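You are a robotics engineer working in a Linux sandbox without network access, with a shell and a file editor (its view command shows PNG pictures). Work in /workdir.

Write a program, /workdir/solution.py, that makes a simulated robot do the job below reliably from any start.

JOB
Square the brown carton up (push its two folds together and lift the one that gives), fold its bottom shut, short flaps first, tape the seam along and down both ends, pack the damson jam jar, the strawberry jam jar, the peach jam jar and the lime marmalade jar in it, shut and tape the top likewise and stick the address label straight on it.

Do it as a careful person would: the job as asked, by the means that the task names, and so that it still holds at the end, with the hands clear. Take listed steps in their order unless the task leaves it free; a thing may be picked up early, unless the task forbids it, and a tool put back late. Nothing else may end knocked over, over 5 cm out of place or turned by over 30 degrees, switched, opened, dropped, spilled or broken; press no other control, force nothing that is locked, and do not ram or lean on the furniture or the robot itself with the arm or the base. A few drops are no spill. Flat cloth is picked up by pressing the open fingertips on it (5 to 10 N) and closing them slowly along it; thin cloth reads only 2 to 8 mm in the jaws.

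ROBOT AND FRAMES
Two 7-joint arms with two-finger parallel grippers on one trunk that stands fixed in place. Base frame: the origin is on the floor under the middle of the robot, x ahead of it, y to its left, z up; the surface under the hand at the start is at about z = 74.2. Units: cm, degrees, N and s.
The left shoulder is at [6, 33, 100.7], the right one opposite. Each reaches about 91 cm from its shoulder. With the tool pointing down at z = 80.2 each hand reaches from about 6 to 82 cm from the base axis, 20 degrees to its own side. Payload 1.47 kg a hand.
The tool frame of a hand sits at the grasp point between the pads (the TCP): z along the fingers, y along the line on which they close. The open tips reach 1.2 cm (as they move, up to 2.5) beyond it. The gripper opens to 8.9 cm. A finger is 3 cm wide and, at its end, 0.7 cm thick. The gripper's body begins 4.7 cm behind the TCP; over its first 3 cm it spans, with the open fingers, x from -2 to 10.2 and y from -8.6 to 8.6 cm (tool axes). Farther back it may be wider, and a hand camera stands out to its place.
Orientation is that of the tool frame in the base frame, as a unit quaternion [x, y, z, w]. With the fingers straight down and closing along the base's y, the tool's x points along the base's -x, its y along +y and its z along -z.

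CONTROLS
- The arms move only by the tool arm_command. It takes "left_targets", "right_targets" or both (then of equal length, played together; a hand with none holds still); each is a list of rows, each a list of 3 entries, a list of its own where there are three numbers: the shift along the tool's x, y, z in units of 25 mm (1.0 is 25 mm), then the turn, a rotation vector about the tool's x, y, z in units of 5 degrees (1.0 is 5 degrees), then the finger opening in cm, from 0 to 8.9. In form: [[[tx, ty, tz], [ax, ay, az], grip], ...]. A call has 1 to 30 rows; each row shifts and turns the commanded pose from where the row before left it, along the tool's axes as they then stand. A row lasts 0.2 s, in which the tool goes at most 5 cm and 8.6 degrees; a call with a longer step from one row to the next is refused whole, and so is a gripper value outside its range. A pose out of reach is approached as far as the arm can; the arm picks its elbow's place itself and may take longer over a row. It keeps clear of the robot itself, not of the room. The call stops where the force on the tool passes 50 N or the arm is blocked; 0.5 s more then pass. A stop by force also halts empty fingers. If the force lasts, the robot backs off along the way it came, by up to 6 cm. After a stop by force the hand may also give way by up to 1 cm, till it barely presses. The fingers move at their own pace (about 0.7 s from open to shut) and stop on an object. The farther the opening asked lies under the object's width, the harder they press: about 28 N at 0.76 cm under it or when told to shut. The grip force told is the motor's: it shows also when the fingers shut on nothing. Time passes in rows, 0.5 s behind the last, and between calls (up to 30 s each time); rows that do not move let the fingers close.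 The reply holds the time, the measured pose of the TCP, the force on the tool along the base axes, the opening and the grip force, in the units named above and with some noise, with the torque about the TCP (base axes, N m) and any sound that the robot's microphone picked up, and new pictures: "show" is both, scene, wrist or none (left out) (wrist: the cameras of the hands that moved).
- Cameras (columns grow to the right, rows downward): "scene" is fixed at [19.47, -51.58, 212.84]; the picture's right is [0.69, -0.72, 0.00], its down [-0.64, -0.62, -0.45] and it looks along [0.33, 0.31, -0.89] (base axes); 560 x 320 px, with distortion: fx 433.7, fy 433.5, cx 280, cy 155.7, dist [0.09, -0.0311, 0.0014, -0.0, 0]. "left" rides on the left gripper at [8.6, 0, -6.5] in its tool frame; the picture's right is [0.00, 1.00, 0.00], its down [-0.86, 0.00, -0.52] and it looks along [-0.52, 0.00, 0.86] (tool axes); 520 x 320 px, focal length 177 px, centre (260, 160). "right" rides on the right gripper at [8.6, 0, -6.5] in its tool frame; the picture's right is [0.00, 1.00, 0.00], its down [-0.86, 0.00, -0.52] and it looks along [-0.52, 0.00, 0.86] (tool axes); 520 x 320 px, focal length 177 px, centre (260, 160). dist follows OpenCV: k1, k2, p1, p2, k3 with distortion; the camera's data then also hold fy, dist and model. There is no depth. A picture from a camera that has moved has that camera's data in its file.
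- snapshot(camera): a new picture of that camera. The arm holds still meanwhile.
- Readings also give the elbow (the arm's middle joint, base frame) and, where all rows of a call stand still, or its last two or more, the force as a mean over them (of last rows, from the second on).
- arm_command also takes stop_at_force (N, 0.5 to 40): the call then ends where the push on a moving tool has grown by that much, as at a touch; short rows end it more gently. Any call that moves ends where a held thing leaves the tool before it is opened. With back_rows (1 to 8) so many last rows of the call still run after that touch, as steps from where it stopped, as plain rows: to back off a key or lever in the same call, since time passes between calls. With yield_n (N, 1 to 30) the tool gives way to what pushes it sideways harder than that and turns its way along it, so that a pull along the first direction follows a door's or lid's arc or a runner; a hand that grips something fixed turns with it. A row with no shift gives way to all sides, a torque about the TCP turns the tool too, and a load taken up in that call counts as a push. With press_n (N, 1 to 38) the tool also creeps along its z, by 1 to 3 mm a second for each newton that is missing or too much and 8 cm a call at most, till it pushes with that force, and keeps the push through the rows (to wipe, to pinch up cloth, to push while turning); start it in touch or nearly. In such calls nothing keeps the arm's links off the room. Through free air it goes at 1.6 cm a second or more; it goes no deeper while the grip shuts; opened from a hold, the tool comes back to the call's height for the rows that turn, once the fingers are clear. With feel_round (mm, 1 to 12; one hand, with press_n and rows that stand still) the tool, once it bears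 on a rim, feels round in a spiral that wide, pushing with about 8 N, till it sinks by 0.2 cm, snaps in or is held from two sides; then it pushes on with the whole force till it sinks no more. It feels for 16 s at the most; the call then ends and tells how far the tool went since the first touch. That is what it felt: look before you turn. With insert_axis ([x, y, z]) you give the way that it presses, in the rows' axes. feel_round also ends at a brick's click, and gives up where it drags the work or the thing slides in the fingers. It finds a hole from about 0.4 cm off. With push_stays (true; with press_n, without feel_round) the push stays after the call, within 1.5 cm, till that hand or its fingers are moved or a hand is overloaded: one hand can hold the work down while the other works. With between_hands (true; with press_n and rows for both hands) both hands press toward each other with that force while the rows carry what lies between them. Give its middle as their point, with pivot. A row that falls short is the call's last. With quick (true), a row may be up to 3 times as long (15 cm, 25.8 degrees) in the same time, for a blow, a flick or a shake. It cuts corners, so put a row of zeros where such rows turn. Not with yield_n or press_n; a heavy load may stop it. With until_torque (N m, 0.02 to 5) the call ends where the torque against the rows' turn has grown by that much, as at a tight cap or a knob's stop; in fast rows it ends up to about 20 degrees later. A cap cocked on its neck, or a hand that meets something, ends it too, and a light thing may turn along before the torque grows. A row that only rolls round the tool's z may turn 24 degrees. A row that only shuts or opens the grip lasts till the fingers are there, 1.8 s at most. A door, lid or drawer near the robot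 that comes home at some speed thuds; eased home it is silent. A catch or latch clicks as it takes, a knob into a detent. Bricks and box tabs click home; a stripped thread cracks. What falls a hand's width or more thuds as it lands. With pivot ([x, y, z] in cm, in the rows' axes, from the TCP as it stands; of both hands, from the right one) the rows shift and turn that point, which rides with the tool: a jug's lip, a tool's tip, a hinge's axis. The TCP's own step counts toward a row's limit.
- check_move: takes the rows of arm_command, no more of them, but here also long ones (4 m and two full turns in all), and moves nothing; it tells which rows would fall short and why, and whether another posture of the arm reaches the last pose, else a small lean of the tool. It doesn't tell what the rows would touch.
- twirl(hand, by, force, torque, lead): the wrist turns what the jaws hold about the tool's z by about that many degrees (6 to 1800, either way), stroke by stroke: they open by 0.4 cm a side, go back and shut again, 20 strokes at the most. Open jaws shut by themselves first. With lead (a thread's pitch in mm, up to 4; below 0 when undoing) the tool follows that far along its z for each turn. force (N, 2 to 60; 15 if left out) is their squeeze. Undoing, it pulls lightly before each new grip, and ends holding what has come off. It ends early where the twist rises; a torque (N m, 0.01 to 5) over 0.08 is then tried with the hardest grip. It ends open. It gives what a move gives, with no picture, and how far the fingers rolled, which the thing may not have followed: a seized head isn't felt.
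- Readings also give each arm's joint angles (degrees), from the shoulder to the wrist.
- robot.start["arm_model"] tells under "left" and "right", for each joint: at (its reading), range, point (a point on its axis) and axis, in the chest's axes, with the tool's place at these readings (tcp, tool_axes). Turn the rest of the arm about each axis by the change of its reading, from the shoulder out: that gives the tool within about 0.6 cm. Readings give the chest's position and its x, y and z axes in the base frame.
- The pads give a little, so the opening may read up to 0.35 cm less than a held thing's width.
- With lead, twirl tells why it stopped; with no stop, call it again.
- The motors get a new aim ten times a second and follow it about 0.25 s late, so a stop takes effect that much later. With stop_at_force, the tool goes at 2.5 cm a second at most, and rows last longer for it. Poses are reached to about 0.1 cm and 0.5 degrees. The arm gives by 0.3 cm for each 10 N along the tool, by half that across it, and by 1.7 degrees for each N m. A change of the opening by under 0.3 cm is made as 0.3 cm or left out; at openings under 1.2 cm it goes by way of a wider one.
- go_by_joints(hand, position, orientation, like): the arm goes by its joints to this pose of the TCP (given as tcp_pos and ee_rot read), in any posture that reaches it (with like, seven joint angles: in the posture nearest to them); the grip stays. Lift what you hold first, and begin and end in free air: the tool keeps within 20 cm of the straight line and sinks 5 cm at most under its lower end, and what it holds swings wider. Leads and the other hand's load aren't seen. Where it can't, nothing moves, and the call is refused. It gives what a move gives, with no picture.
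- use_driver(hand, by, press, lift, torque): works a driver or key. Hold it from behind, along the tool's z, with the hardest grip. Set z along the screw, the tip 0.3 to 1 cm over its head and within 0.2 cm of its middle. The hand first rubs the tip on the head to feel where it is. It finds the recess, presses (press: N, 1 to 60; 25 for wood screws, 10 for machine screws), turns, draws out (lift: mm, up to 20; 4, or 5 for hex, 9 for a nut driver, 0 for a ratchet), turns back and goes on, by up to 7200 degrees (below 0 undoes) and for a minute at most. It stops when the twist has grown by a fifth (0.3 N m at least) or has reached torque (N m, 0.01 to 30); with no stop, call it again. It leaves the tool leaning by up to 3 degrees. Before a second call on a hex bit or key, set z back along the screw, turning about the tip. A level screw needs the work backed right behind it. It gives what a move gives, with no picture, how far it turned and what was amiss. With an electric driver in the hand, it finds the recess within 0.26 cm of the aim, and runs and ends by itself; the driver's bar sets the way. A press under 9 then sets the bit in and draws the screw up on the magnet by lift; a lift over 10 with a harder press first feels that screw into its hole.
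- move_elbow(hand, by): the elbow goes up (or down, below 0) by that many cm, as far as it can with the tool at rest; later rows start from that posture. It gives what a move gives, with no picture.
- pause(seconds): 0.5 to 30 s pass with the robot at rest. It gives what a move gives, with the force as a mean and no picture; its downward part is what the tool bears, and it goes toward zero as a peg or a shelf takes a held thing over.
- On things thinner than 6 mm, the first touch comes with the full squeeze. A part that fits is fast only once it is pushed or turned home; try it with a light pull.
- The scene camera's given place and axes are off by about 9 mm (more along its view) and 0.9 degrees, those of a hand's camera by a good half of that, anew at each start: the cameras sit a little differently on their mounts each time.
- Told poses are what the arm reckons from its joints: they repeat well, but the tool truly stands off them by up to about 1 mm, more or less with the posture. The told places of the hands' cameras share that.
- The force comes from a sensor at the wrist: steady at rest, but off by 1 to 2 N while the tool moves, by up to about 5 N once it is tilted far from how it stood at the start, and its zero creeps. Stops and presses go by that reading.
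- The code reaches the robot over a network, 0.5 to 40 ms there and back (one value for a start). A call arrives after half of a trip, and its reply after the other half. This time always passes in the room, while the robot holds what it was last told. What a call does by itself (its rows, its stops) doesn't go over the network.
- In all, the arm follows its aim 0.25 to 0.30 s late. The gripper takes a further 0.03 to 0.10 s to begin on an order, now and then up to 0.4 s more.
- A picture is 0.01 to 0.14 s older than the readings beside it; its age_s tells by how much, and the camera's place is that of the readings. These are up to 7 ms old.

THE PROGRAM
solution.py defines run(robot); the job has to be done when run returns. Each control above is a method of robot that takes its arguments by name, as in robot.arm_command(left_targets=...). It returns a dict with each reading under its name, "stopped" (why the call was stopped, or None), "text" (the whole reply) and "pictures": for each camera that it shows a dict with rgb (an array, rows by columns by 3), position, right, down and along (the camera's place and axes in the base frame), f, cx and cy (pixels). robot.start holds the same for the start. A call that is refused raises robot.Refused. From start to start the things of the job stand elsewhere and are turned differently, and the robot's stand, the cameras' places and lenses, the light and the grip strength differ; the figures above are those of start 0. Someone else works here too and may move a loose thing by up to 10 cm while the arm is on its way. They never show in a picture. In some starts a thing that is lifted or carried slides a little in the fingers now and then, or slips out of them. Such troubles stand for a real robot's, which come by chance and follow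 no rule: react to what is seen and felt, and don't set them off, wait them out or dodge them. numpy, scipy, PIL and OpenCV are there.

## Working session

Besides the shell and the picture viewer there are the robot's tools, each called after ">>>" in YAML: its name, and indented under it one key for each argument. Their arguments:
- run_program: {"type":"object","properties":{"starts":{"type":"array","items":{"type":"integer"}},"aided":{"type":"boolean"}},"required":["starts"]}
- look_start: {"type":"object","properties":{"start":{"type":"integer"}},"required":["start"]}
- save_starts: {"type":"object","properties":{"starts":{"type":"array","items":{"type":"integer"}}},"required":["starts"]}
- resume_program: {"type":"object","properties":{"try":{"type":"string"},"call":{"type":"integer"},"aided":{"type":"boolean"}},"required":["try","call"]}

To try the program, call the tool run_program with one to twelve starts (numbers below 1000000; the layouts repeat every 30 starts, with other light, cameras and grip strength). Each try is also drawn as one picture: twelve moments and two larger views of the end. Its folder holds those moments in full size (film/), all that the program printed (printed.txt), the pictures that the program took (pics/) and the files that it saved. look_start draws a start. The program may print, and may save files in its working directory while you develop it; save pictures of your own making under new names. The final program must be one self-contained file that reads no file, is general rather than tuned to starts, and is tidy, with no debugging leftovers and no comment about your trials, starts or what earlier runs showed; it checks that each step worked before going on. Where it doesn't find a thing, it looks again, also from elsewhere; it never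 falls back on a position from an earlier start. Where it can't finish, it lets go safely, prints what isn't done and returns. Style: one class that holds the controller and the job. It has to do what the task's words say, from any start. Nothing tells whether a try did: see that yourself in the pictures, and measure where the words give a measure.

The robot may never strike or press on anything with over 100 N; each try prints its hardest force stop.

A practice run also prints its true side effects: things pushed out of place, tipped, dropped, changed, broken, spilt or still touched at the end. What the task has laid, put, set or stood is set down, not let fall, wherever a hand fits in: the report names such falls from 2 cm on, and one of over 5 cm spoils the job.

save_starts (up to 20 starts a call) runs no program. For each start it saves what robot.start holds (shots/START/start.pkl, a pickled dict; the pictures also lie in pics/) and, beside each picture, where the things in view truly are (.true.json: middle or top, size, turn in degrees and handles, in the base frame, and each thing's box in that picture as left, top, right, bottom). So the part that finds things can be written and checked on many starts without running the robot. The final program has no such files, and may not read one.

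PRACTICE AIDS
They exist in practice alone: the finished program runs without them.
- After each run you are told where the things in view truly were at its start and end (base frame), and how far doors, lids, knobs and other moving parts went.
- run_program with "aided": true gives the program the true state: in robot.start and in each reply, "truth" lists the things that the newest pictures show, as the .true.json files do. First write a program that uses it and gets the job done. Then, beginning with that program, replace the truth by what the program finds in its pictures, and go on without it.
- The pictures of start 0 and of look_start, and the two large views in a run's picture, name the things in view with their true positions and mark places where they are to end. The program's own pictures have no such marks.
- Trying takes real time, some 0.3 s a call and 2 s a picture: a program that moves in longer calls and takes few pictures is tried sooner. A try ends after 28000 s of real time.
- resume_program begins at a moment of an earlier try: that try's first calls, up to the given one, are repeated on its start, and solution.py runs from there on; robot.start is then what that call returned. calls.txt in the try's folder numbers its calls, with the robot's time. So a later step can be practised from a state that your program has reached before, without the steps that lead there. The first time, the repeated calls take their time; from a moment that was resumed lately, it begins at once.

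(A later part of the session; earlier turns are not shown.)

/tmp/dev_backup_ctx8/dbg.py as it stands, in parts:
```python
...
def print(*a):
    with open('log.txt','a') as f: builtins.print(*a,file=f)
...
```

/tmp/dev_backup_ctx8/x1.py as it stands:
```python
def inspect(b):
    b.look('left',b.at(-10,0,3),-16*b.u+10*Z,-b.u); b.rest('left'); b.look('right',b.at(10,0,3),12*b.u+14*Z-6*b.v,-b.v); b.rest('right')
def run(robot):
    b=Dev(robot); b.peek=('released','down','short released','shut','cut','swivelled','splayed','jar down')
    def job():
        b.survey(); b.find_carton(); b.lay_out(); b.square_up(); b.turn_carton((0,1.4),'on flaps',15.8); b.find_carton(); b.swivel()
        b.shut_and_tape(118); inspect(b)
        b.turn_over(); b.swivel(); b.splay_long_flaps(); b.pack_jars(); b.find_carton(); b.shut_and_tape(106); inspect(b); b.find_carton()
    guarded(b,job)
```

```bash
cd /workdir && cat dev/p2_vision.py; cat dev/gunbench.py
```

```text
    # ---------------------------------------------------------------- seeing

    def view(self, hand, picture=None):
        """A hand camera's picture with its true place, and with the pixels that no hand or arm hides."""
        picture = picture or self.call('snapshot', camera=hand)['pictures'][hand]
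        rgb = cv2.GaussianBlur(picture['rgb'].astype(np.float32) / 255, (0, 0), 0.7)
        view = corrected({'hand': hand, 'rgb': rgb, 'hsv': balanced(rgb, self.white[hand]), 'f': picture['f'],
                          'place': np.array(picture['position']), 'centre': np.array([picture['cx'], picture['cy']]),
                          'axes': np.column_stack([picture[axis] for axis in ('right', 'down', 'along')])},
                         self.camera_error[hand])
        other = HANDS[hand == 'left']
        position, axes = self.pose(other)
        forearm = np.vstack([block(joint, 6) for joint in (position - WRIST_LENGTH * axes[:, 2],
                                                           np.array(self.reading[other + '_elbow']))])
        hidden = (placed(hand_shape(min(8.9, self.opening(hand)))[:4], *self.pose(hand))
                  + placed(hand_shape(min(8.9, self.opening(other))), position, axes) + [forearm])
        if self.carries(hand) in JARS:
            hidden += placed([drum(1.5 * Z, 3.2, 4)], *self.pose(hand))
        return {**view, 'clear': drawn(view, hidden) == 0}

    @staticmethod
    def camera_at(hand, target, offset, down=-X):
        """The pose of an open hand whose camera sees a target past the fingers, from as near an offset as it can."""
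        place = target + offset
        while True:
            axes = tool_axes(target - place, down) @ turned(Y, 15 + CAMERA_TILT) @ turned(Z, 180)
            pose = place - axes @ CAMERA_PLACE, axes, 8.9
            spare = reach_left_over(hand, pose)
            if 2.5 < spare < 42:
                return pose
            place = place + unit(SHOULDER[hand] + 10 * Z - place) * (1 if spare < 20 else -1)

    def look(self, hand, target, offset, down=-X):
        self.move(**{hand: self.camera_at(hand, target, offset, down)[:2 if self.carries(hand) else 3]})
        return self.view(hand)

    def look_from_left_end(self, target, offset):
        pose = self.camera_at('left', target, offset, -self.u)
        self.go('left', self.raised('left', pose, max(pose[0][2], 98)), LEFT_POSTURE['looking'])
        view = self.look('left', target, offset, -self.u)
        self.rest('left')
        return view

    def survey(self):
        """Look over the table from several places: find the mat and the jars, and calibrate the hands' cameras."""
        self.camera_error = {hand: np.zeros(6) for hand in HANDS}
        self.white = {hand: whitening(self.robot.start['pictures'][hand]['rgb'] / 255, True) for hand in HANDS}
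        views = [self.view(hand, self.robot.start['pictures'][hand]) for hand in HANDS]
        for hand in HANDS:
            self.rest(hand)
        for target in ([62, -22, MAT_TOP], [55, -40, MAT_TOP], [55, 0, MAT_TOP]):
            views.append(self.look('right', np.array(target), [-3, 0, 48]))
            self.mat = self.fit_mat(views[-1])
            if self.mat is not None:
                break
        self.need(self.mat is not None, 'the packing mat is not to be seen')
        overview, targets = len(views) - 1, {'left': self.mat + 33 * Y, 'right': self.mat - 17 * Y}
        for offset, twist in (((-5, 4, 29), 60), ((-24, 5, 27), -5), ((-7, 0, 40), -10)):
            for hand, target in targets.items():
                self.go(hand, self.camera_at(hand, target, np.multiply(offset, [1, SIDE[hand], 1]),
                                             -heading(SIDE[hand] * twist)), ELBOW_UP)
            views += [self.view(hand) for hand in HANDS]
        views = self.calibrated(views)
        self.mat = self.fit_mat(views[overview])
        self.mark('mat', self.mat)
        self.set_carton(self.mat, -Y, 'flat')
        self.gun = self.fit_gun(views[-1])
        for view in views[-4::2]:
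            self.label = self.fit_label(view, LABEL_HEIGHT) or self.label
            self.note_jars(view)
        for hand in HANDS:
            self.rest(hand)

    def calibrated(self, views):
        """Set the cameras' errors and tints from the first views, and give these views as they truly are."""
        self.camera_error = mount_errors(views)
        self.mark('calibrated', *self.camera_error.values())
        for hand in HANDS:
            own = [view for view in views if view['hand'] == hand]
            self.white[hand] = whitening(np.array([view['rgb'] for view in own]),
                                         np.array([self.bare_table(view) for view in own]))
        return [{**corrected(view, self.camera_error[view['hand']]),
                 'hsv': balanced(view['rgb'], self.white[view['hand']])} for view in views]

    def bare_table(self, view):
        """The pixels that show the grey table beside the mat."""
        table, mat = (drawn(view, [block(self.mat, half)]) > 0 for half in ([16, 50, 0], MAT_HALF_SIZE + 2))
        return table & ~mat & view['clear'] & colourless(view)

    @staticmethod
    def fit_mat(view):
        """The middle of the green mat; or None."""
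        green = [on_level(view, patch, MAT_TOP) for patch in patches(coloured(view, 'mat'), 300)]
        if not green or len(green[0]) < 1000:
            return None
        points = np.vstack([part for part in green if np.linalg.norm(part.mean(0) - green[0].mean(0)) < 45])
        covered = grown(coloured(view, 'card') | coloured(view, 'red'), 2)
        values, _ = fit([(coloured(view, 'mat'), view['clear'] & ~covered)],
                        lambda values: [drawn(view, [block(np.r_[values, MAT_TOP], MAT_HALF_SIZE)])],
                        np.percentile(points[:, :2], [0.5, 99.5], axis=0).mean(0), [5, 5])
        return np.r_[values, MAT_TOP]

    def on_table(self, point):
        return abs(point[0] - self.mat[0]) < 19 and -45 < point[1] - self.mat[1] < 56

    def near_mat(self, point):
        return abs(point[0] - self.mat[0]) < 18 and abs(point[1] - self.mat[1]) < 28

    def card_in(self, view):
        """The pixels that show card, and those that tell whether they do."""
        card = grown(~grown(~coloured(view, 'card'), 1), 1)
        card = ~grown(~grown(card, 3), 3)
        counts = view['clear'] & (card | ~binary_fill_holes(card))
        if self.gun:
            counts = counts & (drawn(view, placed([drum(GUN_ROLL, 6, 3)], self.gun[0], turned(Z, self.gun[1]))) == 0)
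        return card, counts

    def free_end(self, stance):
        """Whether it is the bottom (0) or the top (1) whose flaps can be handled."""
        return int(stance == 'upright' or (stance == 'lying' and self.leans[0].min() > 70))

    def fit_carton(self, views, stance, any_flaps):
        """How well the carton, standing so, fits some pictures, and its middle, direction, skew and flaps' leans."""
        def outline(values):
            leans = self.leans.copy()
            leans[self.free_end(stance)] = np.clip(values[4:], -110, 90)
            shape = placed(carton_shape(stance, values[3], leans), np.r_[values[:2], height], turned(Z, values[2]))
            return [drawn(view, shape) for view in views]

        height, targets = MAT_TOP + MIDDLE_HEIGHT[stance], [self.card_in(view) for view in views]
        may_skew = stance in ('flat', 'on flaps') and self.leans[0].min() < 30
        places = [np.r_[self.middle[:2], bearing(self.u)]]
        for patch in patches(np.all(targets[0], axis=0), 1500)[:3]:
            points = on_level(views[0], patch, height + (0 if stance == 'flat' else LID))
            place, size, angle = cv2.minAreaRect(points[:, :2].astype(np.float32))
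            turn = (angle + 90 * (size[1] > size[0]) - bearing(self.u) + 90) % 180 - 90
            if self.near_mat(place):
                places += [np.r_[place, bearing(self.u) + more] for more in (turn, 0)]
        flaps = self.leans[self.free_end(stance)]
        guesses = [flaps] + [[flaps[0], 0, 0], [flaps[0], 45, 45]] * any_flaps
        spread = np.r_[9, 9, 30, 10 if may_skew else 0.3, [0.1 + 40 * any_flaps] * 3]
        best = 0, stance, None
        for place in places:
            for guess in guesses:
                values, agreement = fit(targets, outline, np.r_[place, 0, guess], spread)
                self.mark('carton fit', stance, values, agreement)
                if agreement > best[0] and self.near_mat(values):
                    best = agreement, stance, values
            if best[0] > GOOD_FIT:
                break
        return best

    def find_carton(self, beside_left=False, any_flaps=False):
        """Look where the carton is, in which of the stances that it may have, and on request how its flaps lean.

        From above alone, leaning flaps look like a shift of the carton; so they are looked at from its end too.
        """
        for aside in (0, 0, 8 * Z - 6 * X, 8 * Z - 10 * Y):
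            offset = {'flat': -2 * X + 32 * Z, 'lying': -17 * X + 27 * Z, 'on flaps': -3 * X + 35 * Z,
                      'upright': -1 * X + 41 * Z}[self.stance]
            offset, down = (8 * self.u - 4 * self.v + 28 * Z, -self.v) if beside_left else (offset, -X)
            views = [self.look('right', self.middle, offset + aside, down)]
            if any_flaps:
                views.append(self.look_from_left_end(self.middle + 3 * Z, 20 * Z - 28 * self.u + aside))
            fits = [self.fit_carton(views, stance, any_flaps) for stance in self.possible_stances]
            agreement, stance, values = max(fits, key=lambda one: one[0])
            if agreement > GOOD_FIT - 0.03 * any_flaps:
                before = self.middle
                self.set_carton(values, heading(values[2]), stance)
                if np.linalg.norm(self.middle - before) < 6:
                    self.skew, self.possible_stances = values[3], {stance}
                    if any_flaps:
                        self.free_flaps()[:] = 90 if min(values[5:]) > 70 else np.clip(values[4:], -110, 90)
                    return views[0]
        self.need(False, 'the carton is not to be seen as it should stand')

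    def fit_gun(self, view):
        """The middle and the direction of the tape gun where it lies; or None."""
        def outline(values):
            return [drawn(view, placed(gun_shape(), np.r_[values[:2], GUN_HEIGHT], turned(Z, values[2])))]

        red = coloured(view, 'red')
        parts = [on_level(view, patch, GUN_HEIGHT + 2).mean(0) for patch in patches(red & view['clear'], 150)[:5]]
        found = []
        for core, handle in itertools.permutations(parts, 2):
            if 8 < np.linalg.norm(core - handle) < 16 and self.on_table(core):
                yaw = bearing(core - handle) - 11
                guess = np.r_[(core - turned(Z, yaw) @ GUN_ROLL)[:2], yaw]
                found.append(fit([(red, view['clear'])], outline, guess, [3, 3, 20], (5, 2)))
        values, agreement = max(found, key=lambda one: one[1], default=(None, 0))
        self.mark('gun fit', values, agreement)
        return (np.r_[values[:2], GUN_HEIGHT], values[2]) if agreement > 0.7 else None

    def find_gun(self):
        place = self.gun[0] if self.gun else self.mat - 32 * Y
        for offset in ([-6, 0, 32], [-6, 0, 32], [-10, 0, 45], [-10, 15, 45], [-10, -15, 45]):
            found = self.fit_gun(self.look('right', place, offset))
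            if found and np.linalg.norm(found[0] - place) < 6:
                self.gun = found
                return
            place = found[0] if found else place
        self.need(False, 'the tape gun is not to be seen')

    def find_gun_in_hand(self):
        """Look how the gun hangs between the fingers, and so where its roller is. Tells whether it is well held."""
        view, (position, axes) = self.view('right'), self.pose('right')

        def in_hand(sag, along, deeper):
            turn = turned(Y, -sag) @ DOWN
            return turn @ ([along, 0, deeper] - GUN_GRIP), turn

        def outline(values):
            return [drawn(view, placed(placed(gun_shape()[:1], *in_hand(*values)), position, axes))]

        handle = drawn(view, placed(placed(gun_shape()[1:], *in_hand(GUN_SAG, 0, 0)), position, axes))
        counts = view['clear'] & ~grown(handle > 0, 8)
        hue = (view['hsv'][..., 0] + 180) % 360 - 180
        usual = np.clip(np.median(hue[outline([GUN_SAG + 3, 0, 0])[0] > 0]), 0, 18)
        core = coloured(view, 'red') | ((abs(hue - usual) < 9) & (view['hsv'][..., 1] > 0.45))
        values, agreement = fit([(core, counts)], outline, [GUN_SAG, 0, 0], [10, 2, 0.3])
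        self.mark('gun in hand', values, agreement)
        place, turn = in_hand(*values)
        self.gun_axes, self.roller = turn @ DOWN, place + turn @ GUN_ROLLER
        return agreement > 0.8 and abs(values[0] - GUN_SAG) < 10 and abs(values[1]) < 2.5

    def may_be_jar(self, view, place):
        """Whether a place is on the table, and neither at the tape gun nor at or behind the carton."""
        sight = abs((np.linspace(place, view['place'], 40) - self.middle) @ np.column_stack([self.u, self.v, Z]))
        at_carton = (all(sight[0, :2] < [HALF_LENGTH + 2, HALF_WIDTH + 2])
                     or (sight < [HALF_LENGTH, HALF_WIDTH, LONG_HINGE + FLAP]).all(1).any())
        return self.on_table(place) and not at_carton and not (self.gun and np.linalg.norm(place - self.gun[0]) < 16)

    def label_shape(self):
        return [block(self.label[0], LABEL_HALF_SIZE + 0.2, turned(Z, self.label[1]))] if self.label else []

    def fit_jar(self, view, name, least=0.7):
        """The middle of a jar that stands upright on the table, in full view but for the label's overhang; or None."""
        def outline(values):
            """The lid has the jar's colour, and the glass under it may have."""
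            lid = drum(np.r_[values, TABLE_TOP + JAR_HEIGHT - 0.5], LID_RADIUS, 0.5)
            jar = drum(np.r_[values, TABLE_TOP + JAR_HEIGHT / 2], LID_RADIUS, JAR_HEIGHT / 2)
            return [np.maximum(drawn(view, [lid]), drawn(view, [jar]) * (0.3 + 0.5 * seen))]

        seen, found = coloured(view, name) & (view['hsv'][..., 2] > 0.25), []
        counts, hidden = view['clear'] & (drawn(view, self.label_shape()) == 0), ~np.pad(view['clear'][1:-1, 1:-1], 1)
        for patch in patches(seen & counts, 60)[:6]:
            guess = on_level(view, patch, TABLE_TOP + 0.8 * JAR_HEIGHT).mean(0)
            if self.may_be_jar(view, guess):
                values, agreement = fit([(seen, counts)], outline, guess[:2], [2, 2], (5, 2))
                inside = outline(values)[0] > 0.5
                if (inside & hidden).sum() < 0.01 * inside.sum():
                    found.append((agreement * grown(inside, 3)[tuple(np.int32(patch).T[::-1])].mean(), values))
        agreement, values = max(found, key=lambda one: one[0], default=(0, None))
        self.mark('fit ' + name, values, agreement)
        return np.r_[values, TABLE_TOP + JAR_HEIGHT / 2] if agreement > least else None

    def fit_fallen_jar(self, view, name):
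        """The middle of a jar that lies on its side, and the direction of its lid; or None.

        Only a view from straight above tells it surely from an upright one, whose outline then fits clearly better.
        """
        def outline(values):
            return [drawn(view, fallen_jar_shape(*values))]

        others = [drum(place, JAR_RADIUS, JAR_HEIGHT / 2) for other, place in self.jars.items() if other != name]
        others += placed(carton_shape(self.stance, 0, self.leans), self.middle, turned(Z, bearing(self.u)))
        counts = view['clear'] & ~grown(drawn(view, others + self.label_shape()) > 0, 2)
        seen, found = coloured(view, name) & counts, []
        filled = binary_fill_holes(seen | coloured(view, 'card') | coloured(view, 'dark jam'))
        guesses = [on_level(view, patch, TABLE_TOP + JAR_RADIUS).mean(0) for patch in patches(seen, 40)[:6]]
        for guess, yaw in itertools.product([one for one in guesses if self.may_be_jar(view, one)], range(0, 360, 60)):
            values, agreement = fit([(filled, counts)], outline, np.r_[(guess - heading(yaw))[:2], yaw], [3, 3, 60],
                                    (5, 2))
            lid = drawn(view, fallen_jar_shape(*values)[:1])
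            found.append((agreement * (lid * seen).sum() / (lid.sum() + 1), values))
        agreement, values = max(found, key=lambda one: one[0], default=(0, None))
        self.mark('fit fallen ' + name, values, agreement)
        if agreement < 0.55 or self.fit_jar(view, name, max(agreement + 0.11, 0.7)) is not None:
            return None
        return np.r_[values[:2], TABLE_TOP + JAR_HEIGHT / 2], values[2]

    def note_jars(self, view):
        for name in JARS:
            place = None if name in self.packed else self.fit_jar(view, name)
            if place is not None:
                self.jars[name] = place

    def jar_in_carton(self, view, name):
        """Where in the carton (s, t) a disc like a lid shows a jar's colour more vividly than all round it; or None."""
        grid = np.stack(np.meshgrid(np.arange(-55, 56), np.arange(-40, 41)), axis=-1) / 5
        pixels = np.float32(project(view, self.at(grid[..., :1], grid[..., 1:], JAR_HEIGHT - SHORT_HINGE)) - 0.5)
        chroma = np.float32(coloured(view, name) * view['clear'] * view['hsv'][..., 1] * view['hsv'][..., 2])
        radius = np.linalg.norm(grid[25:-25, 40:-40], axis=-1)
        disc, ring = (cv2.filter2D(cv2.remap(chroma, pixels, None, cv2.INTER_LINEAR), -1, area / area.sum())
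                      for area in (radius < LID_RADIUS - 0.3, (radius > LID_RADIUS + 0.3) & (radius < 3)))
        contrast = (disc - ring) / (disc + 0.1) * (abs(grid) < [HALF_LENGTH - 2, HALF_WIDTH - 2]).all(-1)
        self.mark('lid ' + name, grid.reshape(-1, 2)[contrast.argmax()], contrast.max())
        return grid.reshape(-1, 2)[contrast.argmax()] if contrast.max() > 0.55 else None

    def look_into_carton(self, any_flaps=False):
        """Find the open carton, and note where in it the jars are."""
        view = self.find_carton(any_flaps=any_flaps)
        for name in self.lifted - set(map(self.carries, HANDS)):
            place = self.jar_in_carton(view, name)
            if place is not None:
                self.packed[name] = place
                self.jars.pop(name, None)

    @staticmethod
    def stripes(view, height):
        """The middle and the crosswise direction of each red patch on a level that could be the label's stripe."""
        found = []
        for patch in patches(grown(coloured(view, 'red'), 2), 80)[:8]:
            points = on_level(view, patch, height)[:, :2]
            variances, directions = np.linalg.eigh(np.cov(points.T))
            width, length = np.sqrt(12 * np.abs(variances))
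            if 5 < length < 11 and width < 3.5:
                found.append(np.r_[points.mean(0), (bearing(directions[:, 0]) + 90) % 180 - 90])
        return found

    def fit_label(self, view, height):
        """The middle and the direction of the label, lying level; or None."""
        def outline(values, half=LABEL_HALF_SIZE):
            return [drawn(view, [block(np.r_[values[:2], height], half, turned(Z, values[2]))])]

        found, value = [], view['hsv'][..., 2]
        for guess in filter(self.on_table, self.stripes(view, height)):
            paper = colourless(view) & (value > 0.62 * np.percentile(value[outline(guess)[0] > 0], 80))
            printed = outline(guess, LABEL_HALF_SIZE - [1.2, 0.8, 0])[0] > 0
            found.append(fit([(paper | printed, view['clear'])], outline, guess, [1.5, 1.5, 6], (3, 1.5)))
        values, agreement = max(found, key=lambda one: one[1], default=(None, 0))
        self.mark('label fit', values, agreement)
        return (np.r_[values[:2], height], values[2]) if agreement > 0.7 else None

    def shows_tape(self, view, stations):
        """Whether the colour at these places (s, h) on the seam is deeper than beside it, and not dark as in a gap."""
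        def least(offset, s, h):
            spots = project(view, np.array([self.at(s, t, h) for t in (-offset, offset)]))
            return np.min([cv2.getRectSubPix(view['hsv'], (3, 3), spot).mean((0, 1)) for spot in spots], axis=0)

        seam, beside = (np.array([least(offset, *station) for station in stations]) for offset in (0.5, 5.2))
        self.mark('tape', (seam - beside)[:, 1], (seam / beside)[:, 2].min())
        return all(seam[:, 1] > beside[:, 1] + 0.08) and all(seam[:, 2] > 0.7 * beside[:, 2])
exec(open('/workdir/dev/jarbench.py').read().split("if __name__")[0])
from multiprocessing import Pool
cv2.setNumThreads(1)
C=[]
for run in sorted(glob.glob('/workdir/runs/'+sys.argv[1])):
    if not os.path.exists(run+'/log.txt'): continue
    for l in open(run+'/log.txt'):
        if ' gun in hand [' in l:
            f=run+'/k%03d_right.pkl'%int(l.split()[0])
            if os.path.exists(f): C.append((f,np.array(l[l.index('[')+1:l.index(']')].split(),float),float(l.split()[-1])))
def one(c):
    v,d=kload(c[0]); o=Q(); o.view=lambda h:v; o.pose=lambda h:d['pose']; ok=o.find_gun_in_hand(); return ok,o.last
R=Pool().map(one,C); print(len(R),'agreement',np.percentile([r[1][1] for r in R],[0,2,10,50]))
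for c,r in zip(C,R):
    if not r[0] or r[1][1]<0.92: print(c[0][14:],c[1],c[2],r)
```

```bash
cd /workdir && python3 -c "
import cv2,numpy as np
n=['025','199','201','203','206','208','214','218','222']
im=[cv2.imread(f'runs/121_start363/pics/{k}_right.png') for k in n]
cv2.imwrite('v/g363.png',np.vstack([np.hstack(im[i:i+3]) for i in (0,3,6)]))
"; sed -n 1,40p dev/jarbench.py; grep -n "COLOURS" -A16 dev/p0_*.py | head -70; grep -n "def whitening" -B1 -A40 dev/p0_shapes.py
```

```text
exec(open('/workdir/dev/kv.py').read())
import os
class Q(Off):
    def mark(s,tag,*v): s.last=v
def cases(pattern):
    for run in sorted(glob.glob('/workdir/runs/'+pattern)):
        if not os.path.exists(run+"/states.pkl") or not os.path.exists(run+"/log.txt"): continue
        S={}
        with open(run+'/states.pkl','rb') as f:
            while True:
                try: n,s=pickle.load(f); S[n]=s
                except Exception: break
        lines=open(run+'/log.txt').read().split('\n'); ns={int(l.split()[0]) for l in lines if ' fit ' in l and 'jar' in l}
        for k in sorted(glob.glob(run+'/k*.pkl')):
            n=int(os.path.basename(k)[1:4])
            if n>20 and n in ns and n in S: yield k,S[n]
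def setup(k,s):
    v,d=kload(k); o=Q(); o.__dict__.update(s); o.reading={}; return o,v,d
if __name__=='__main__':
    res=[]; W=len(sys.argv)>2
    for k,s in cases(sys.argv[1]):
        o,v,d=setup(k,s)
        for name in JARS:
            if name in o.packed: continue
            p=o.fit_jar(v,name); t=d['truth'].get(name); t=np.array(t['centre']) if t else None
            px=project(v,t) if t is not None else None
            inside=t is not None and 170<px[0]<350 and 60<px[1]<215
            res.append((k[14:],name,p,t,inside,o.last[1]))
    pickle.dump(res,open('/tmp/jarres.pkl','wb'))
    err=np.array([np.linalg.norm((p-t)[:2]) for _,_,p,t,_,_ in res if p is not None and t is not None])
    print(len(res),'fits',len(err),'err pct',np.percentile(err,[50,90,97,100]))
    for k,name,p,t,inside,a in res:
        if p is None and inside: print('miss ',k,name[:5],t,'%.2f'%a)
        if p is not None and (t is None or np.linalg.norm((p-t)[:2])>0.9): print('WRONG',k,name[:5],p,t,'%.2f'%a)
dev/p0_head.py:68:COLOURS = {'card': [(12, 52, 0, 0.115, 0), (28, 70, 0, 0.08, 0.93)], 'mat': [(114, 190, 0.2, 0, 0.12)],
dev/p0_head.py-69-           'red': [(-15, 15, 0.45, 0.1, 0), (-20, 8, 0.2, 0, 0.8)], 'dark jam': [(-60, 10, 0.35, 0, 0.06)],
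dev/p0_head.py-70-           'damson jam jar': [(255, 335, 0.33, 0, 0.12), (255, 335, 0.2, 0, 0.65)],
dev/p0_head.py-71-           'strawberry jam jar': [(-15, 10, 0.36, 0, 0.12), (-15, 8, 0.2, 0, 0.75)],
dev/p0_head.py-72-           'peach jam jar': [(11, 27, 0.25, 0, 0.4), (27, 32.5, 0.5, 0, 0.38), (22, 32.5, 0.74, 0, 0.2),
dev/p0_head.py-73-                             (32.5, 42, 0.5, 0, 0.93), (27, 48, 0.3, 0, 0.975)],
dev/p0_head.py-74-           'lime marmalade jar': [(58, 120, 0.33, 0, 0.28), (70, 130, 0.14, 0, 0.6), (75, 118, 0.45, 0, 0.12)]}
dev/p0_head.py-75-
dev/p0_head.py-76-
dev/p0_head.py-77-def sin(degrees):
dev/p0_head.py-78-    return np.sin(np.radians(degrees))
dev/p0_head.py-79-
dev/p0_head.py-80-
dev/p0_head.py-81-def cos(degrees):
dev/p0_head.py-82-    return np.cos(np.radians(degrees))
dev/p0_head.py-83-
dev/p0_head.py-84-
--
dev/p0_shapes.py:93:                   & (value > least) for first, last, palest, chroma, least in COLOURS[colour]], axis=0)
dev/p0_shapes.py-94-
dev/p0_shapes.py-95-
dev/p0_shapes.py-96-def colourless(view):
dev/p0_shapes.py-97-    return (view['hsv'][..., 1] < 0.24) & (view['hsv'][..., 2] > 0.12)
dev/p0_shapes.py-98-
dev/p0_shapes.py-99-
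dev/p0_shapes.py-100-def whitening(rgb, grey):
dev/p0_shapes.py-101-    """The factors for red, green and blue that make most of the pixels `grey` grey, and brighten dark pictures."""
dev/p0_shapes.py-102-    pixels = rgb[grey & (rgb.min(-1) > 0.1) & (rgb.max(-1) < 0.95)]
dev/p0_shapes.py-103-    tint = np.median(pixels.mean(1, keepdims=True) / pixels, axis=0)
dev/p0_shapes.py-104-    return np.float32(tint / tint.mean() * max(1, 0.8 / np.percentile(rgb.max(-1), 90)))
dev/p0_shapes.py-105-
dev/p0_shapes.py-106-
dev/p0_shapes.py-107-def balanced(rgb, white):
dev/p0_shapes.py-108-    """Hue, saturation and brightness as under good white light. An overexposed channel counts as the strongest."""
dev/p0_shapes.py-109-    whitened = rgb * white
99-
100:def whitening(rgb, grey):
101-    """The factors for red, green and blue that make most of the pixels `grey` grey, and brighten dark pictures."""
102-    pixels = rgb[grey & (rgb.min(-1) > 0.1) & (rgb.max(-1) < 0.95)]
103-    tint = np.median(pixels.mean(1, keepdims=True) / pixels, axis=0)
104-    return np.float32(tint / tint.mean() * max(1, 0.8 / np.percentile(rgb.max(-1), 90)))
105-
106-
107-def balanced(rgb, white):
108-    """Hue, saturation and brightness as under good white light. An overexposed channel counts as the strongest."""
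109-    whitened = rgb * white
110-    hsv = cv2.cvtColor(np.where(rgb > 0.97, whitened.max(-1, keepdims=True), whitened), cv2.COLOR_RGB2HSV)
111-    return np.dstack([hsv[..., :2], rgb.max(-1) * white.mean()])
112-
113-
114-def grown(mask, pixels):
115-    return cv2.dilate(mask.astype(np.uint8), np.ones((2 * pixels + 1,) * 2, np.uint8)) > 0
116-
117-
118-def patches(mask, least):
119-    """The pixels of each connected patch of a mask, the largest first."""
120-    _, labels, stats, _ = cv2.connectedComponentsWithStats(grown(~grown(~mask, 1), 1).astype(np.uint8))
121-    order = [index for index in 1 + np.argsort(-stats[1:, 4]) if stats[index, 4] >= least]
122-    return [np.argwhere(labels == index)[:, ::-1] + 0.5 for index in order]
123-
124-
125-def corrected(view, error):
126-    """A view with its camera shifted along, and turned about, its own axes."""
127-    return {**view, 'place': view['place'] + view['axes'] @ error[:3],
128-            'axes': view['axes'] @ cv2.Rodrigues(np.radians(error[3:]))[0]}
129-
130-
131-def mount_errors(views):
132-    """How the hands' cameras must sit on their mounts for the rays to the same spots in different views to meet."""
133-    def gaps(one, other, pixels, other_pixels):
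134-        base = unit(other['place'] - one['place'])
135-        a, b = (along / np.linalg.norm(along, axis=1, keepdims=True)
136-                for along in (rays(one, pixels), rays(other, other_pixels)))
137-        across_a, across_b = np.cross(base, a), np.cross(base, b)
138-        return one['f'] * (across_a * b).sum(1) / np.sqrt((across_a ** 2 + across_b ** 2).sum(1))
139-
140-    def misfit(errors):
```

View /workdir/v/g363.png

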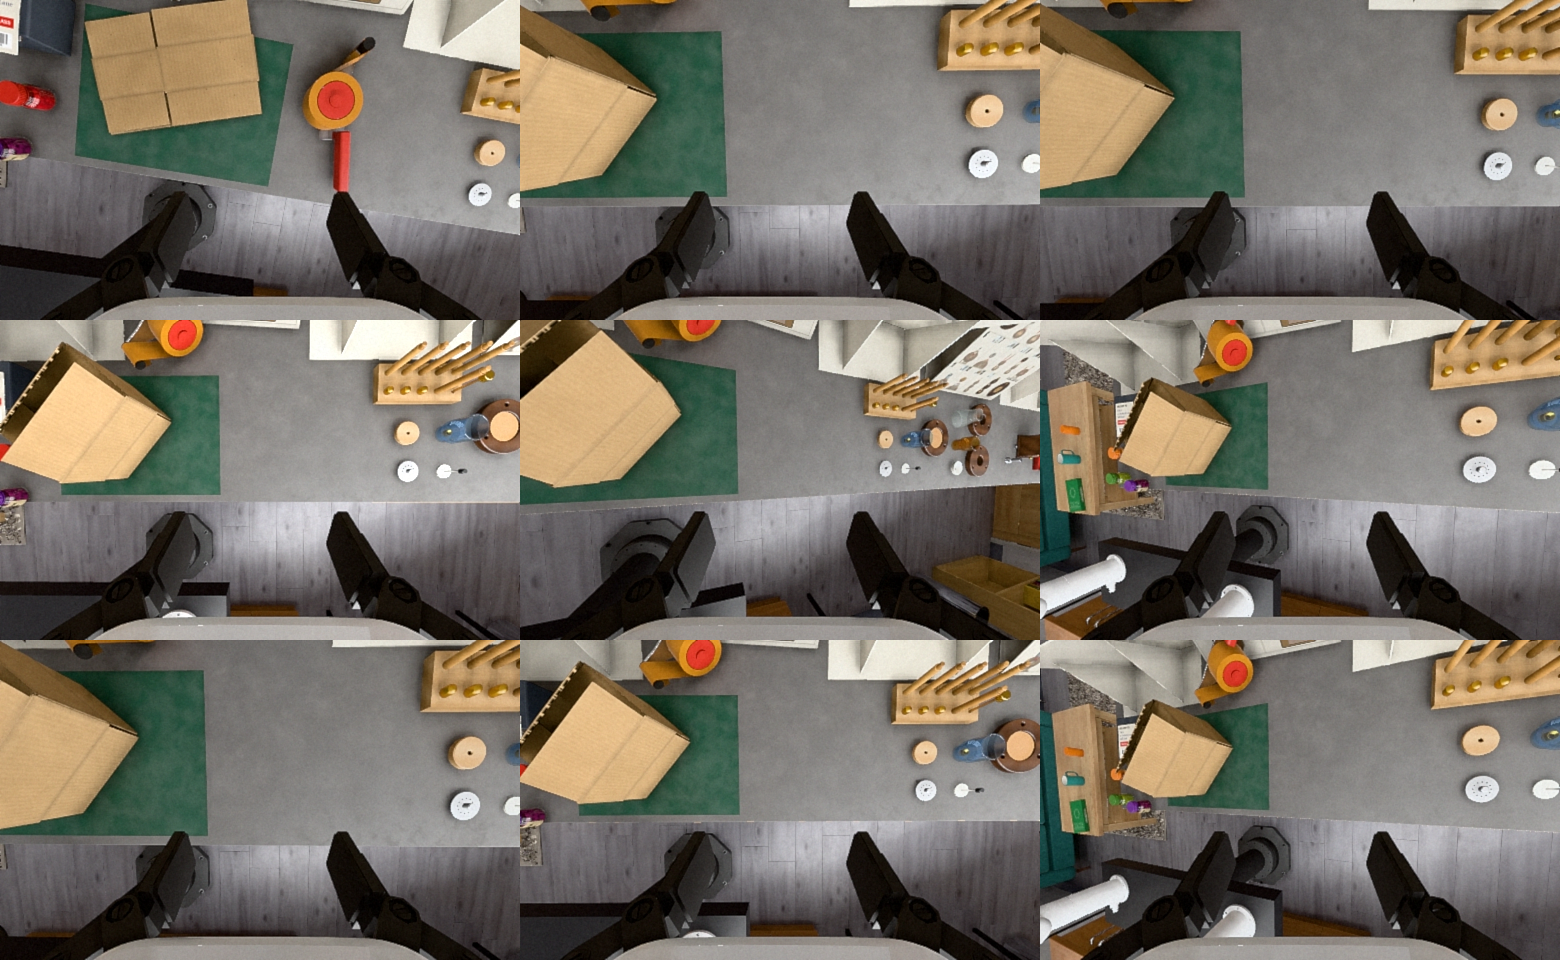

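```bash
cd /workdir && python3 -c "
import cv2,numpy as np
n=['140','145','149','154','159','170','172','185','193']
im=[cv2.putText(cv2.imread(f'runs/121_start363/pics/{k}_right.png'),k,(5,20),0,0.7,(0,255,255),2) for k in n]
cv2.imwrite('v/g363.png',np.vstack([np.hstack(im[i:i+3]) for i in (0,3,6)]))
"; sed -n 112,165p runs/121_start363/calls.txt | tr '\n' ';'; ls runs/121_start363/film; sed -n 140,260p dev/p4_tape.py; cat dev/p7_run.py
```

```text
112 239.6 s snapshot;113 241.6 s arm_command;114 243.3 s go_by_joints;115 245.2 s arm_command;116 245.2 s snapshot;117 246.3 s arm_command;118 247.6 s go_by_joints;119 249.3 s arm_command;120 249.4 s snapshot;121 250.6 s arm_command;122 252.9 s arm_command;123 254.0 s arm_command;124 256.3 s arm_command;125 256.3 s snapshot;126 263.0 s arm_command;127 264.0 s arm_command;128 266.5 s go_by_joints;129 266.5 s snapshot;130 268.8 s arm_command;131 269.9 s arm_command;132 271.2 s arm_command;133 272.3 s arm_command;134 275.9 s go_by_joints;135 277.2 s arm_command;136 278.1 s arm_command;137 280.8 s go_by_joints;138 282.6 s arm_command;139 282.6 s snapshot;140 283.3 s arm_command;141 283.3 s snapshot;142 284.6 s arm_command;143 284.6 s snapshot;144 285.9 s arm_command;145 285.9 s snapshot;146 287.8 s arm_command;147 287.8 s snapshot;148 288.6 s arm_command;149 289.3 s go_by_joints;150 290.8 s arm_command;151 292.5 s go_by_joints;152 294.5 s arm_command;153 294.5 s snapshot;154 295.2 s arm_command;155 295.2 s snapshot;156 296.4 s arm_command;157 296.4 s snapshot;158 297.7 s arm_command;159 297.7 s snapshot;160 299.6 s arm_command;161 299.6 s snapshot;162 300.4 s arm_command;163 301.2 s go_by_joints;164 301.9 s arm_command;165 303.8 s go_by_joints;00_0s.png
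01_19s.png
02_37s.png
03_63s.png
04_80s.png
05_103s.png
06_124s.png
07_153s.png
08_194s.png
09_245s.png
10_293s.png
11_326s.png
        pose = next((pose for pose in poses if reach_left_over('left', pose) > 7), poses[-1])
        way = [moved(pose, 3 * Z - 5 * u), moved(pose, 1.2 * Z)]
        off_lid = (self.pose('left')[0] + 2.5 * Z - 1.5 * u,)
        if not self.move(left=[off_lid] + way, step=3, hold=2, on=True, must=False):
            self.shift('left', 12 * Z - 14 * u + 10 * v, must=False)
            self.go('left', moved(pose, 20 * Z - 16 * u + 10 * v), LEFT_POSTURE['anchoring'])
            self.move(left=way, step=3, hold=2, must=False)
        self.bear('left', -22 * Z, self.force('left'), travel=3)

    def tape_seam(self):
        """Roll the tape up the right end, along the seam and down the left end, and cut it there.

        Once the tape sticks, the gun is tied to the carton, so the pass goes on to the cut whatever happens.
        """
        u, v, gun, wall = self.u, self.v, self.holding_gun, ROLLER_AT_WALL
        self.move(right=[gun(wall + 2, -6, 3), gun(wall + 1.3, -6, 3)], step=2, hold=2)
        free = self.force('right')
        self.need(self.roll_along(0, [(-6, 3)] * 2, 6, free), 'the roller does not bear on the carton')
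        self.roll_along(0, [(h, 3) for h in (-4.5, -3, -1.5)], 6, free)
        middle = self.roller_place()[0] - wall
        self.roll_round(np.array([middle + wall, ROLLER_RADIUS + 0.2]), 0, (3, 18), free)
        self.roll_along(90, [(s, 18) for s in (9.3, 8, 6.3, 4.4, 2.5)], 9, free)
        self.mark('half way')
        self.anchor()
        self.mark('anchored')
        self.roll_along(90, [(middle + s, 24 - 2.8 * s) for s in (0, -2, -4, -6, -7.5, -8.8)], 8, free)
        self.roll_round(np.array([middle - wall, self.roller_place()[1]]), 90, (48, 54), free)
        self.roll_along(180, [(h, 54) for h in (-0.9, -2.4, -3.9, -5.4)], 6, free)
        self.mark('down near wall')
        self.sounds = ''
        for tilt in (54, 48, 44, 41, 38, 35):
            if 'snap' not in self.sounds:
                self.roll_along(180, [(-6.8, tilt)], 5, free)
        self.mark('tilted')
        self.move(right=gun(middle - wall - 3, -6.8, 42), step=1, hold=2, on=True, must=False)
        self.mark('off wall')
        self.move(right=[gun(-wall - 3, 4, 42), gun(-wall, 12, 42)], step=2, must=False)
        self.mark('cut')
        away = [(self.pose('left')[0] + by,) for by in (4.5 * Z - 2 * u, 10 * Z - 9 * u + 8 * v)]
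        self.move(left=away, on=True, must=False)
        self.shift('right', 4 * Z + 3 * X - 22 * Y, must=False)
        self.rest('left')
        self.go('right', self.gun_aside(), WRIST_ROLLED)

    def is_taped(self):
        """Look whether tape lies along the whole seam and down both ends."""
        def down_end(side):
            return [(side * (HALF_LENGTH + CARD), LID - depth) for depth in (1, 2, 3)]

        if not self.shows_tape(self.find_carton(), [(s, LID) for s in range(-9, 10, 3)]):
            return False
        right = self.look('right', self.at(HALF_LENGTH, 0, 3), 12 * self.u + 14 * Z - 6 * self.v, -self.v)
        self.rest('right')
        left = self.look_from_left_end(self.at(-HALF_LENGTH, 0, 3), 14 * Z - 15 * self.u)
        return self.shows_tape(right, down_end(1)) and self.shows_tape(left, down_end(-1))

    # ---------------------------------------------------------------- the job

    def square_carton(self):
        self.find_carton()
        if self.stance == 'flat':
            self.lay_out()
            self.square_up()

    def stand_on_flaps(self):
        if self.stance == 'lying':
            self.turn_carton((0, 1.4), 'on flaps', 15.8)
            self.find_carton()
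        self.need(self.stance == 'on flaps', 'the carton did not stay on its flaps')

    def shut_and_tape(self):
        """Fold the upper flaps, the short ones first, and tape their seam."""
        if self.free_flaps().min() > 70:
            if self.is_taped():
                return
            self.swivel_shut(*self.working_place())
        elif self.free_flaps()[1] < 15:
            self.swivel()
        if self.free_flaps()[0] < 30:
            self.fold_short_flaps(106 if self.packed else 118)
            self.find_carton(any_flaps=True)
            self.need(self.free_flaps()[0] > 30, 'the short flaps sprang back')
        if self.free_flaps()[1:].min() < 30:
            self.fold_long_flaps()
        free = self.hold_flaps_down()
        self.attempt(self.bring_gun, hands=['right'])
        self.need(self.bear('left', -18 * Z, free), 'the left hand lost the long flaps')
        self.tape_seam()
        self.attempt(self.put_gun_back, hands=['right'])
        self.need(self.is_taped(), 'the tape does not lie along the seam and down both ends')

    def look_without_gun(self):
        """Look how the carton and its flaps stand. By its outline alone, a taped lid might pass for upright flaps."""
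        was_shut = self.free_flaps().min() > 70
        self.put_gun_back()
        if self.shows_tape(self.find_carton(any_flaps=True), [(s, LID) for s in (-3, 0, 3)]) and was_shut:
            self.free_flaps()[:] = 90
            self.find_carton()

    def turn_over(self):
        if self.stance == 'on flaps':
            self.find_carton()
            self.swivel_shut(self.turning_place(), -Y)
            self.turn_carton((0, 0), 'lying', 15)
            self.find_carton()
        if self.stance == 'lying':
            self.turn_carton((-2.5, 1.5), 'upright', 14)
            self.find_carton()
        self.need(self.stance == 'upright', 'the carton did not turn over')

    def open_wide(self):
        if self.free_flaps()[1:].max() > -18:
            self.swivel()
            self.splay_long_flaps()
        self.look_into_carton(any_flaps=True)

    def withdraw(self, hands):
        """Take hands up and away; one that carries nothing opens and goes to its resting place."""
        for hand in hands:
            carries = self.carries(hand) or (hand == 'left' and self.label_in_hand)
            if not carries and self.aim[hand][2] == 0 and 0.2 < self.opening(hand) < 6:
                self.grip(hand, self.opening(hand) + 2)
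            self.rise(hand, 102)
            if not carries:
                self.grip(hand, 8.9)
                self.rest(hand)

    def attempt(self, step, look_again=None, hands=HANDS, tries=5):
        """Do a step; after trouble, draw back, look how things stand and try again."""
        for done in range(tries):
            try:
                if done:
                    self.withdraw(hands)
                    if look_again:
                        look_again()
                return step()
            except Trouble as trouble:
                self.mark('TROUBLE ' + str(trouble))
                if done == tries - 1:
                    raise

    def steps(self):
        """The steps of the job: what each is called, how it is done, and how to look things over before another try."""
        return [('looking the table over', self.survey, None), ('finding the jars', lambda: self.find_jars(JARS), None),
                ('squaring the carton up', self.square_carton, None),
                ('standing it bottom up', self.stand_on_flaps, self.find_carton),
                ('shutting and taping its bottom', self.shut_and_tape, self.look_without_gun),
                ('turning it over', self.turn_over, self.find_carton),
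                ('opening it wide', self.open_wide, functools.partial(self.find_carton, any_flaps=True)),
                *((f'packing the {name}', functools.partial(self.pack_jar, name),
                   functools.partial(self.recover_jar, name)) for name in JARS),
                ('shutting and taping its top', self.shut_and_tape, self.look_without_gun),
                ('sticking the label on', self.stick_label, self.find_carton)]

    def put_down(self):
        """Put back whatever the hands still carry."""
        if self.carries('right') == 'tape gun':
            self.put_gun_down()
        elif self.held:
            hand = self.held[0]
            self.rise(hand, 99)
            self.move(**{hand: [self.raised(hand, self.taken_at[:2], 99), moved(self.taken_at[:2], 4.5 * Z)]})
            self.set_jar_down(hand, self.taken_at, -Z)
        if self.label_in_hand:
            self.rise('left', 99)
            self.move(left=[self.on_feeder(*place) for place in ((4, 14, 0), (0, 0.7, 0), (0, 0.7, 3), (5, 1, 3))])
            self.label_in_hand = False

    def do_job(self):
        steps = self.steps()
        try:
            while steps:
                self.attempt(*steps[0][1:])
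                self.mark('DONE ' + steps[0][0])
                steps.pop(0)
        except Trouble as trouble:
            print(f'Stopped because {trouble}. Not done: {", ".join(step[0] for step in steps)}.')
        for step in (self.put_down, lambda: self.withdraw(['left']), lambda: self.withdraw(['right'])):
            try:
                self.attempt(step, tries=2)
            except Trouble as trouble:
                print(f'The hands may not be clear, because {trouble}.')
```

View /workdir/v/g363.png

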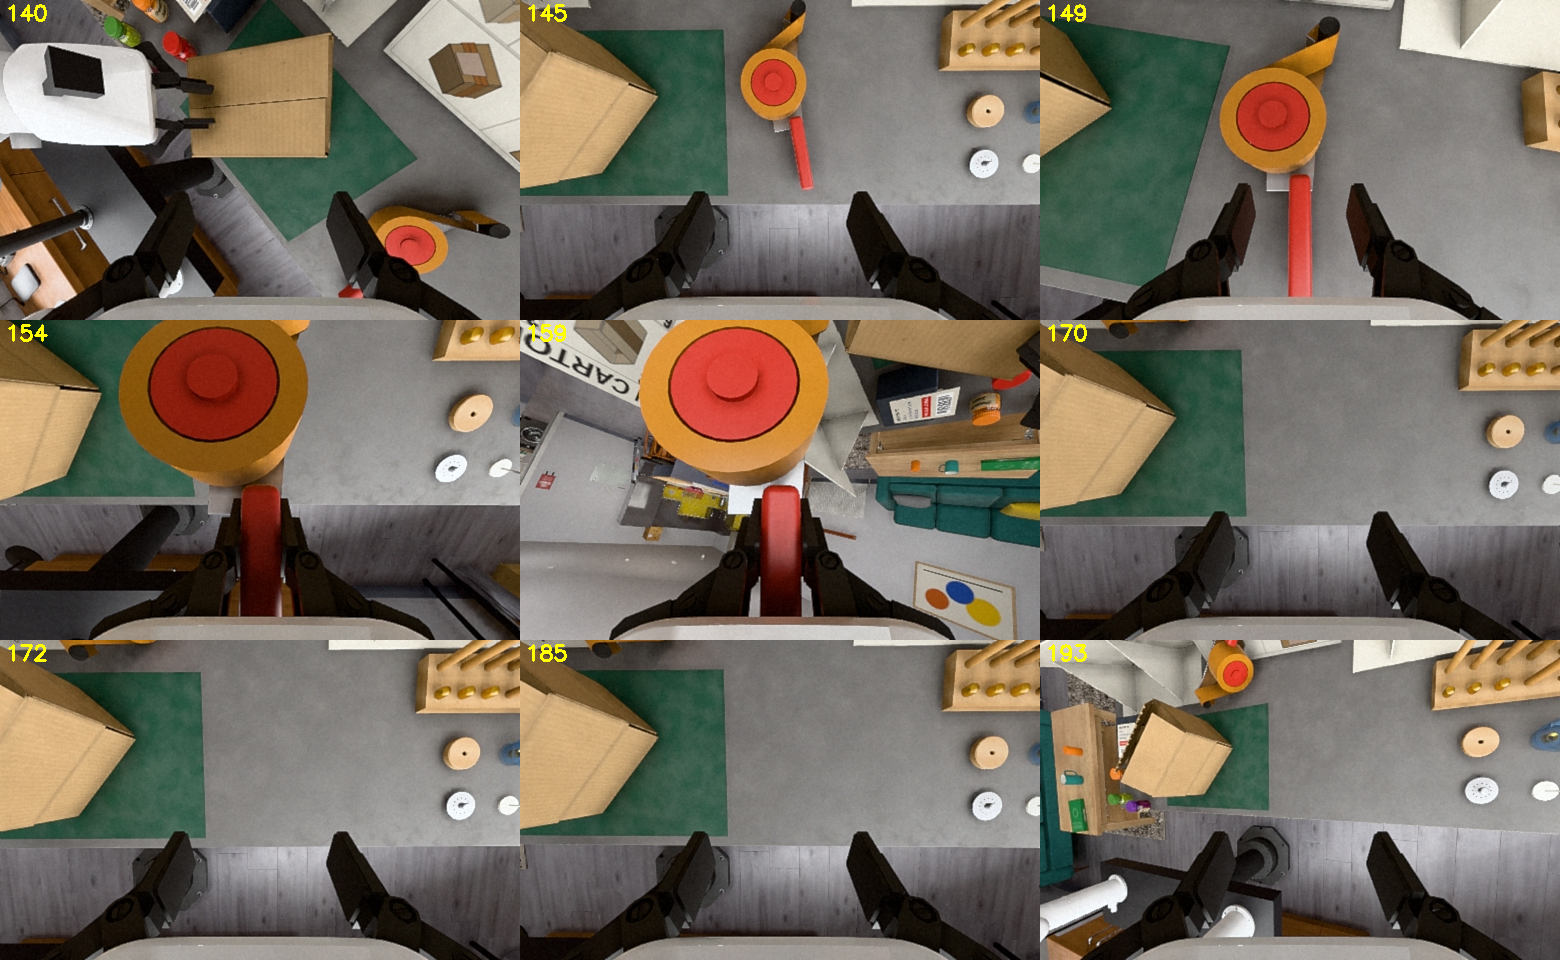

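View /workdir/runs/121_start363/film.png

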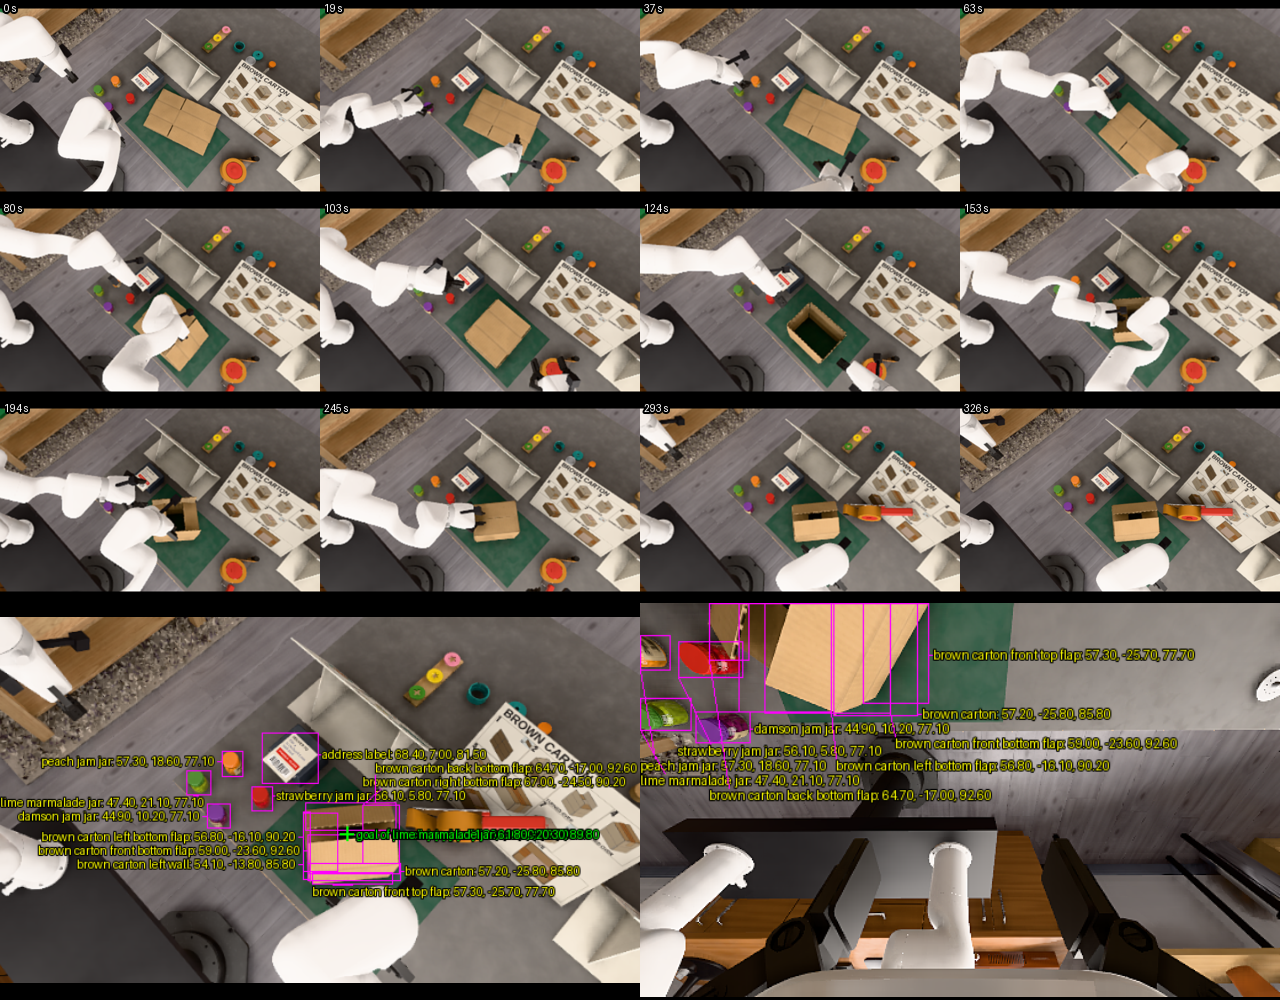

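```bash
cd /workdir && python3 dev/verify.py 121 0 6 && cp v/a.png v/a0.png && python3 dev/verify.py 121 6 6 && cp v/a.png v/a1.png; cat dev/verify.py; cat dev/x1.py; cat dev/b.sh; python3 -c "
import cv2
im=cv2.imread('runs/121_start363/film/11_326s.png'); print(im.shape); h,w=im.shape[:2]
cv2.imwrite('v/g363.png',cv2.resize(im[int(.3*h):int(.9*h),int(.45*w):],None,fx=4,fy=4,interpolation=cv2.INTER_CUBIC))"
```

```text
121_start359 2; 121_start360 2; 121_start361 2; 121_start362 2; # verify.py RUNPREFIX first count : per run one row: bottom seam, its two ends, jars in carton, top seam, its two ends, label
import glob,json,sys,os,numpy as np,cv2
from PIL import Image
rows=[]
for run in sorted(glob.glob('/workdir/runs/'+sys.argv[1]+'_*'))[int(sys.argv[2]):][:int(sys.argv[3])]:
    P=[(f,json.load(open(f[:-3]+'json'))) for f in sorted(glob.glob(run+'/pics/*.png'),key=lambda f:int(os.path.basename(f).split('_')[0])) if 'scene' not in f]
    L=lambda i:'left' in P[i][0][-9:]
    ends=[i for i in range(2,len(P)) if L(i) and not L(i-1) and P[i-1][1]['along'][1]>0.25 and P[i-1][1]['along'][0]<-0.2 and P[i][1]['along'][0]>0.2 and P[i-2][1]['position'][2]>115]
    flaps=[i for i in range(ends[0]+1,ends[-1]) if L(i) and P[i][1]['along'][0]>0.25 and P[i][1]['along'][1]<-0.25 and not L(i-1) and not L(i-2) and P[i-1][1]['position'][2]>115 and P[i-2][1]['position'][2]>115]
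    if not flaps: print(run[-12:],'UNFINISHED',end='; '); continue
    opened=[flaps[-1]-2]
    pick=[ends[0]-2,ends[0]-1,ends[0],opened[-1],ends[-1]-2,ends[-1]-1,ends[-1],len(P)-1]
    ims=[]
    for k,i in enumerate(pick):
        im=np.array(Image.open(P[i][0]).convert('RGB')); h=(62 if k in(0,3,4,7) else 105)
        ims.append(cv2.resize(im[max(0,112-h):max(0,112-h)+2*h,260-h:260+h],(200,200),interpolation=cv2.INTER_CUBIC))
    row=np.hstack(ims).copy(); cv2.putText(row,run.split('start')[1],(2,16),0,0.6,(255,255,0),2); rows.append(row); print(run[-12:],len(ends),end='; ')
Image.fromarray(np.vstack(rows)).save('/workdir/v/a.png')
def run(robot):
    b=Dev(robot); b.peek=('released','down','short released','shut','cut','swivelled','splayed','jar down','laid','let go')
    b.do_job(); b.state()
#!/bin/bash
cd /workdir; cat dev/p[0-9]_*.py dev/truth.py "$@" > solution.py; python3 -m py_compile solution.py
(400, 640, 3)Traceback (most recent call last):
  File "/workdir/dev/verify.py", line 9, in <module>
    flaps=[i for i in range(ends[0]+1,ends[-1]) if L(i) and P[i][1]['along'][0]>0.25 and P[i][1]['along'][1]<-0.25 and not L(i-1) and not L(i-2) and P[i-1][1]['position'][2]>115 and P[i-2][1]['position'][2]>115]
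                            ~~~~^^^
IndexError: list index out of range
```

View /workdir/v/a0.png

```text
The path /workdir/v/a0.png does not exist. Please provide a valid path.
```

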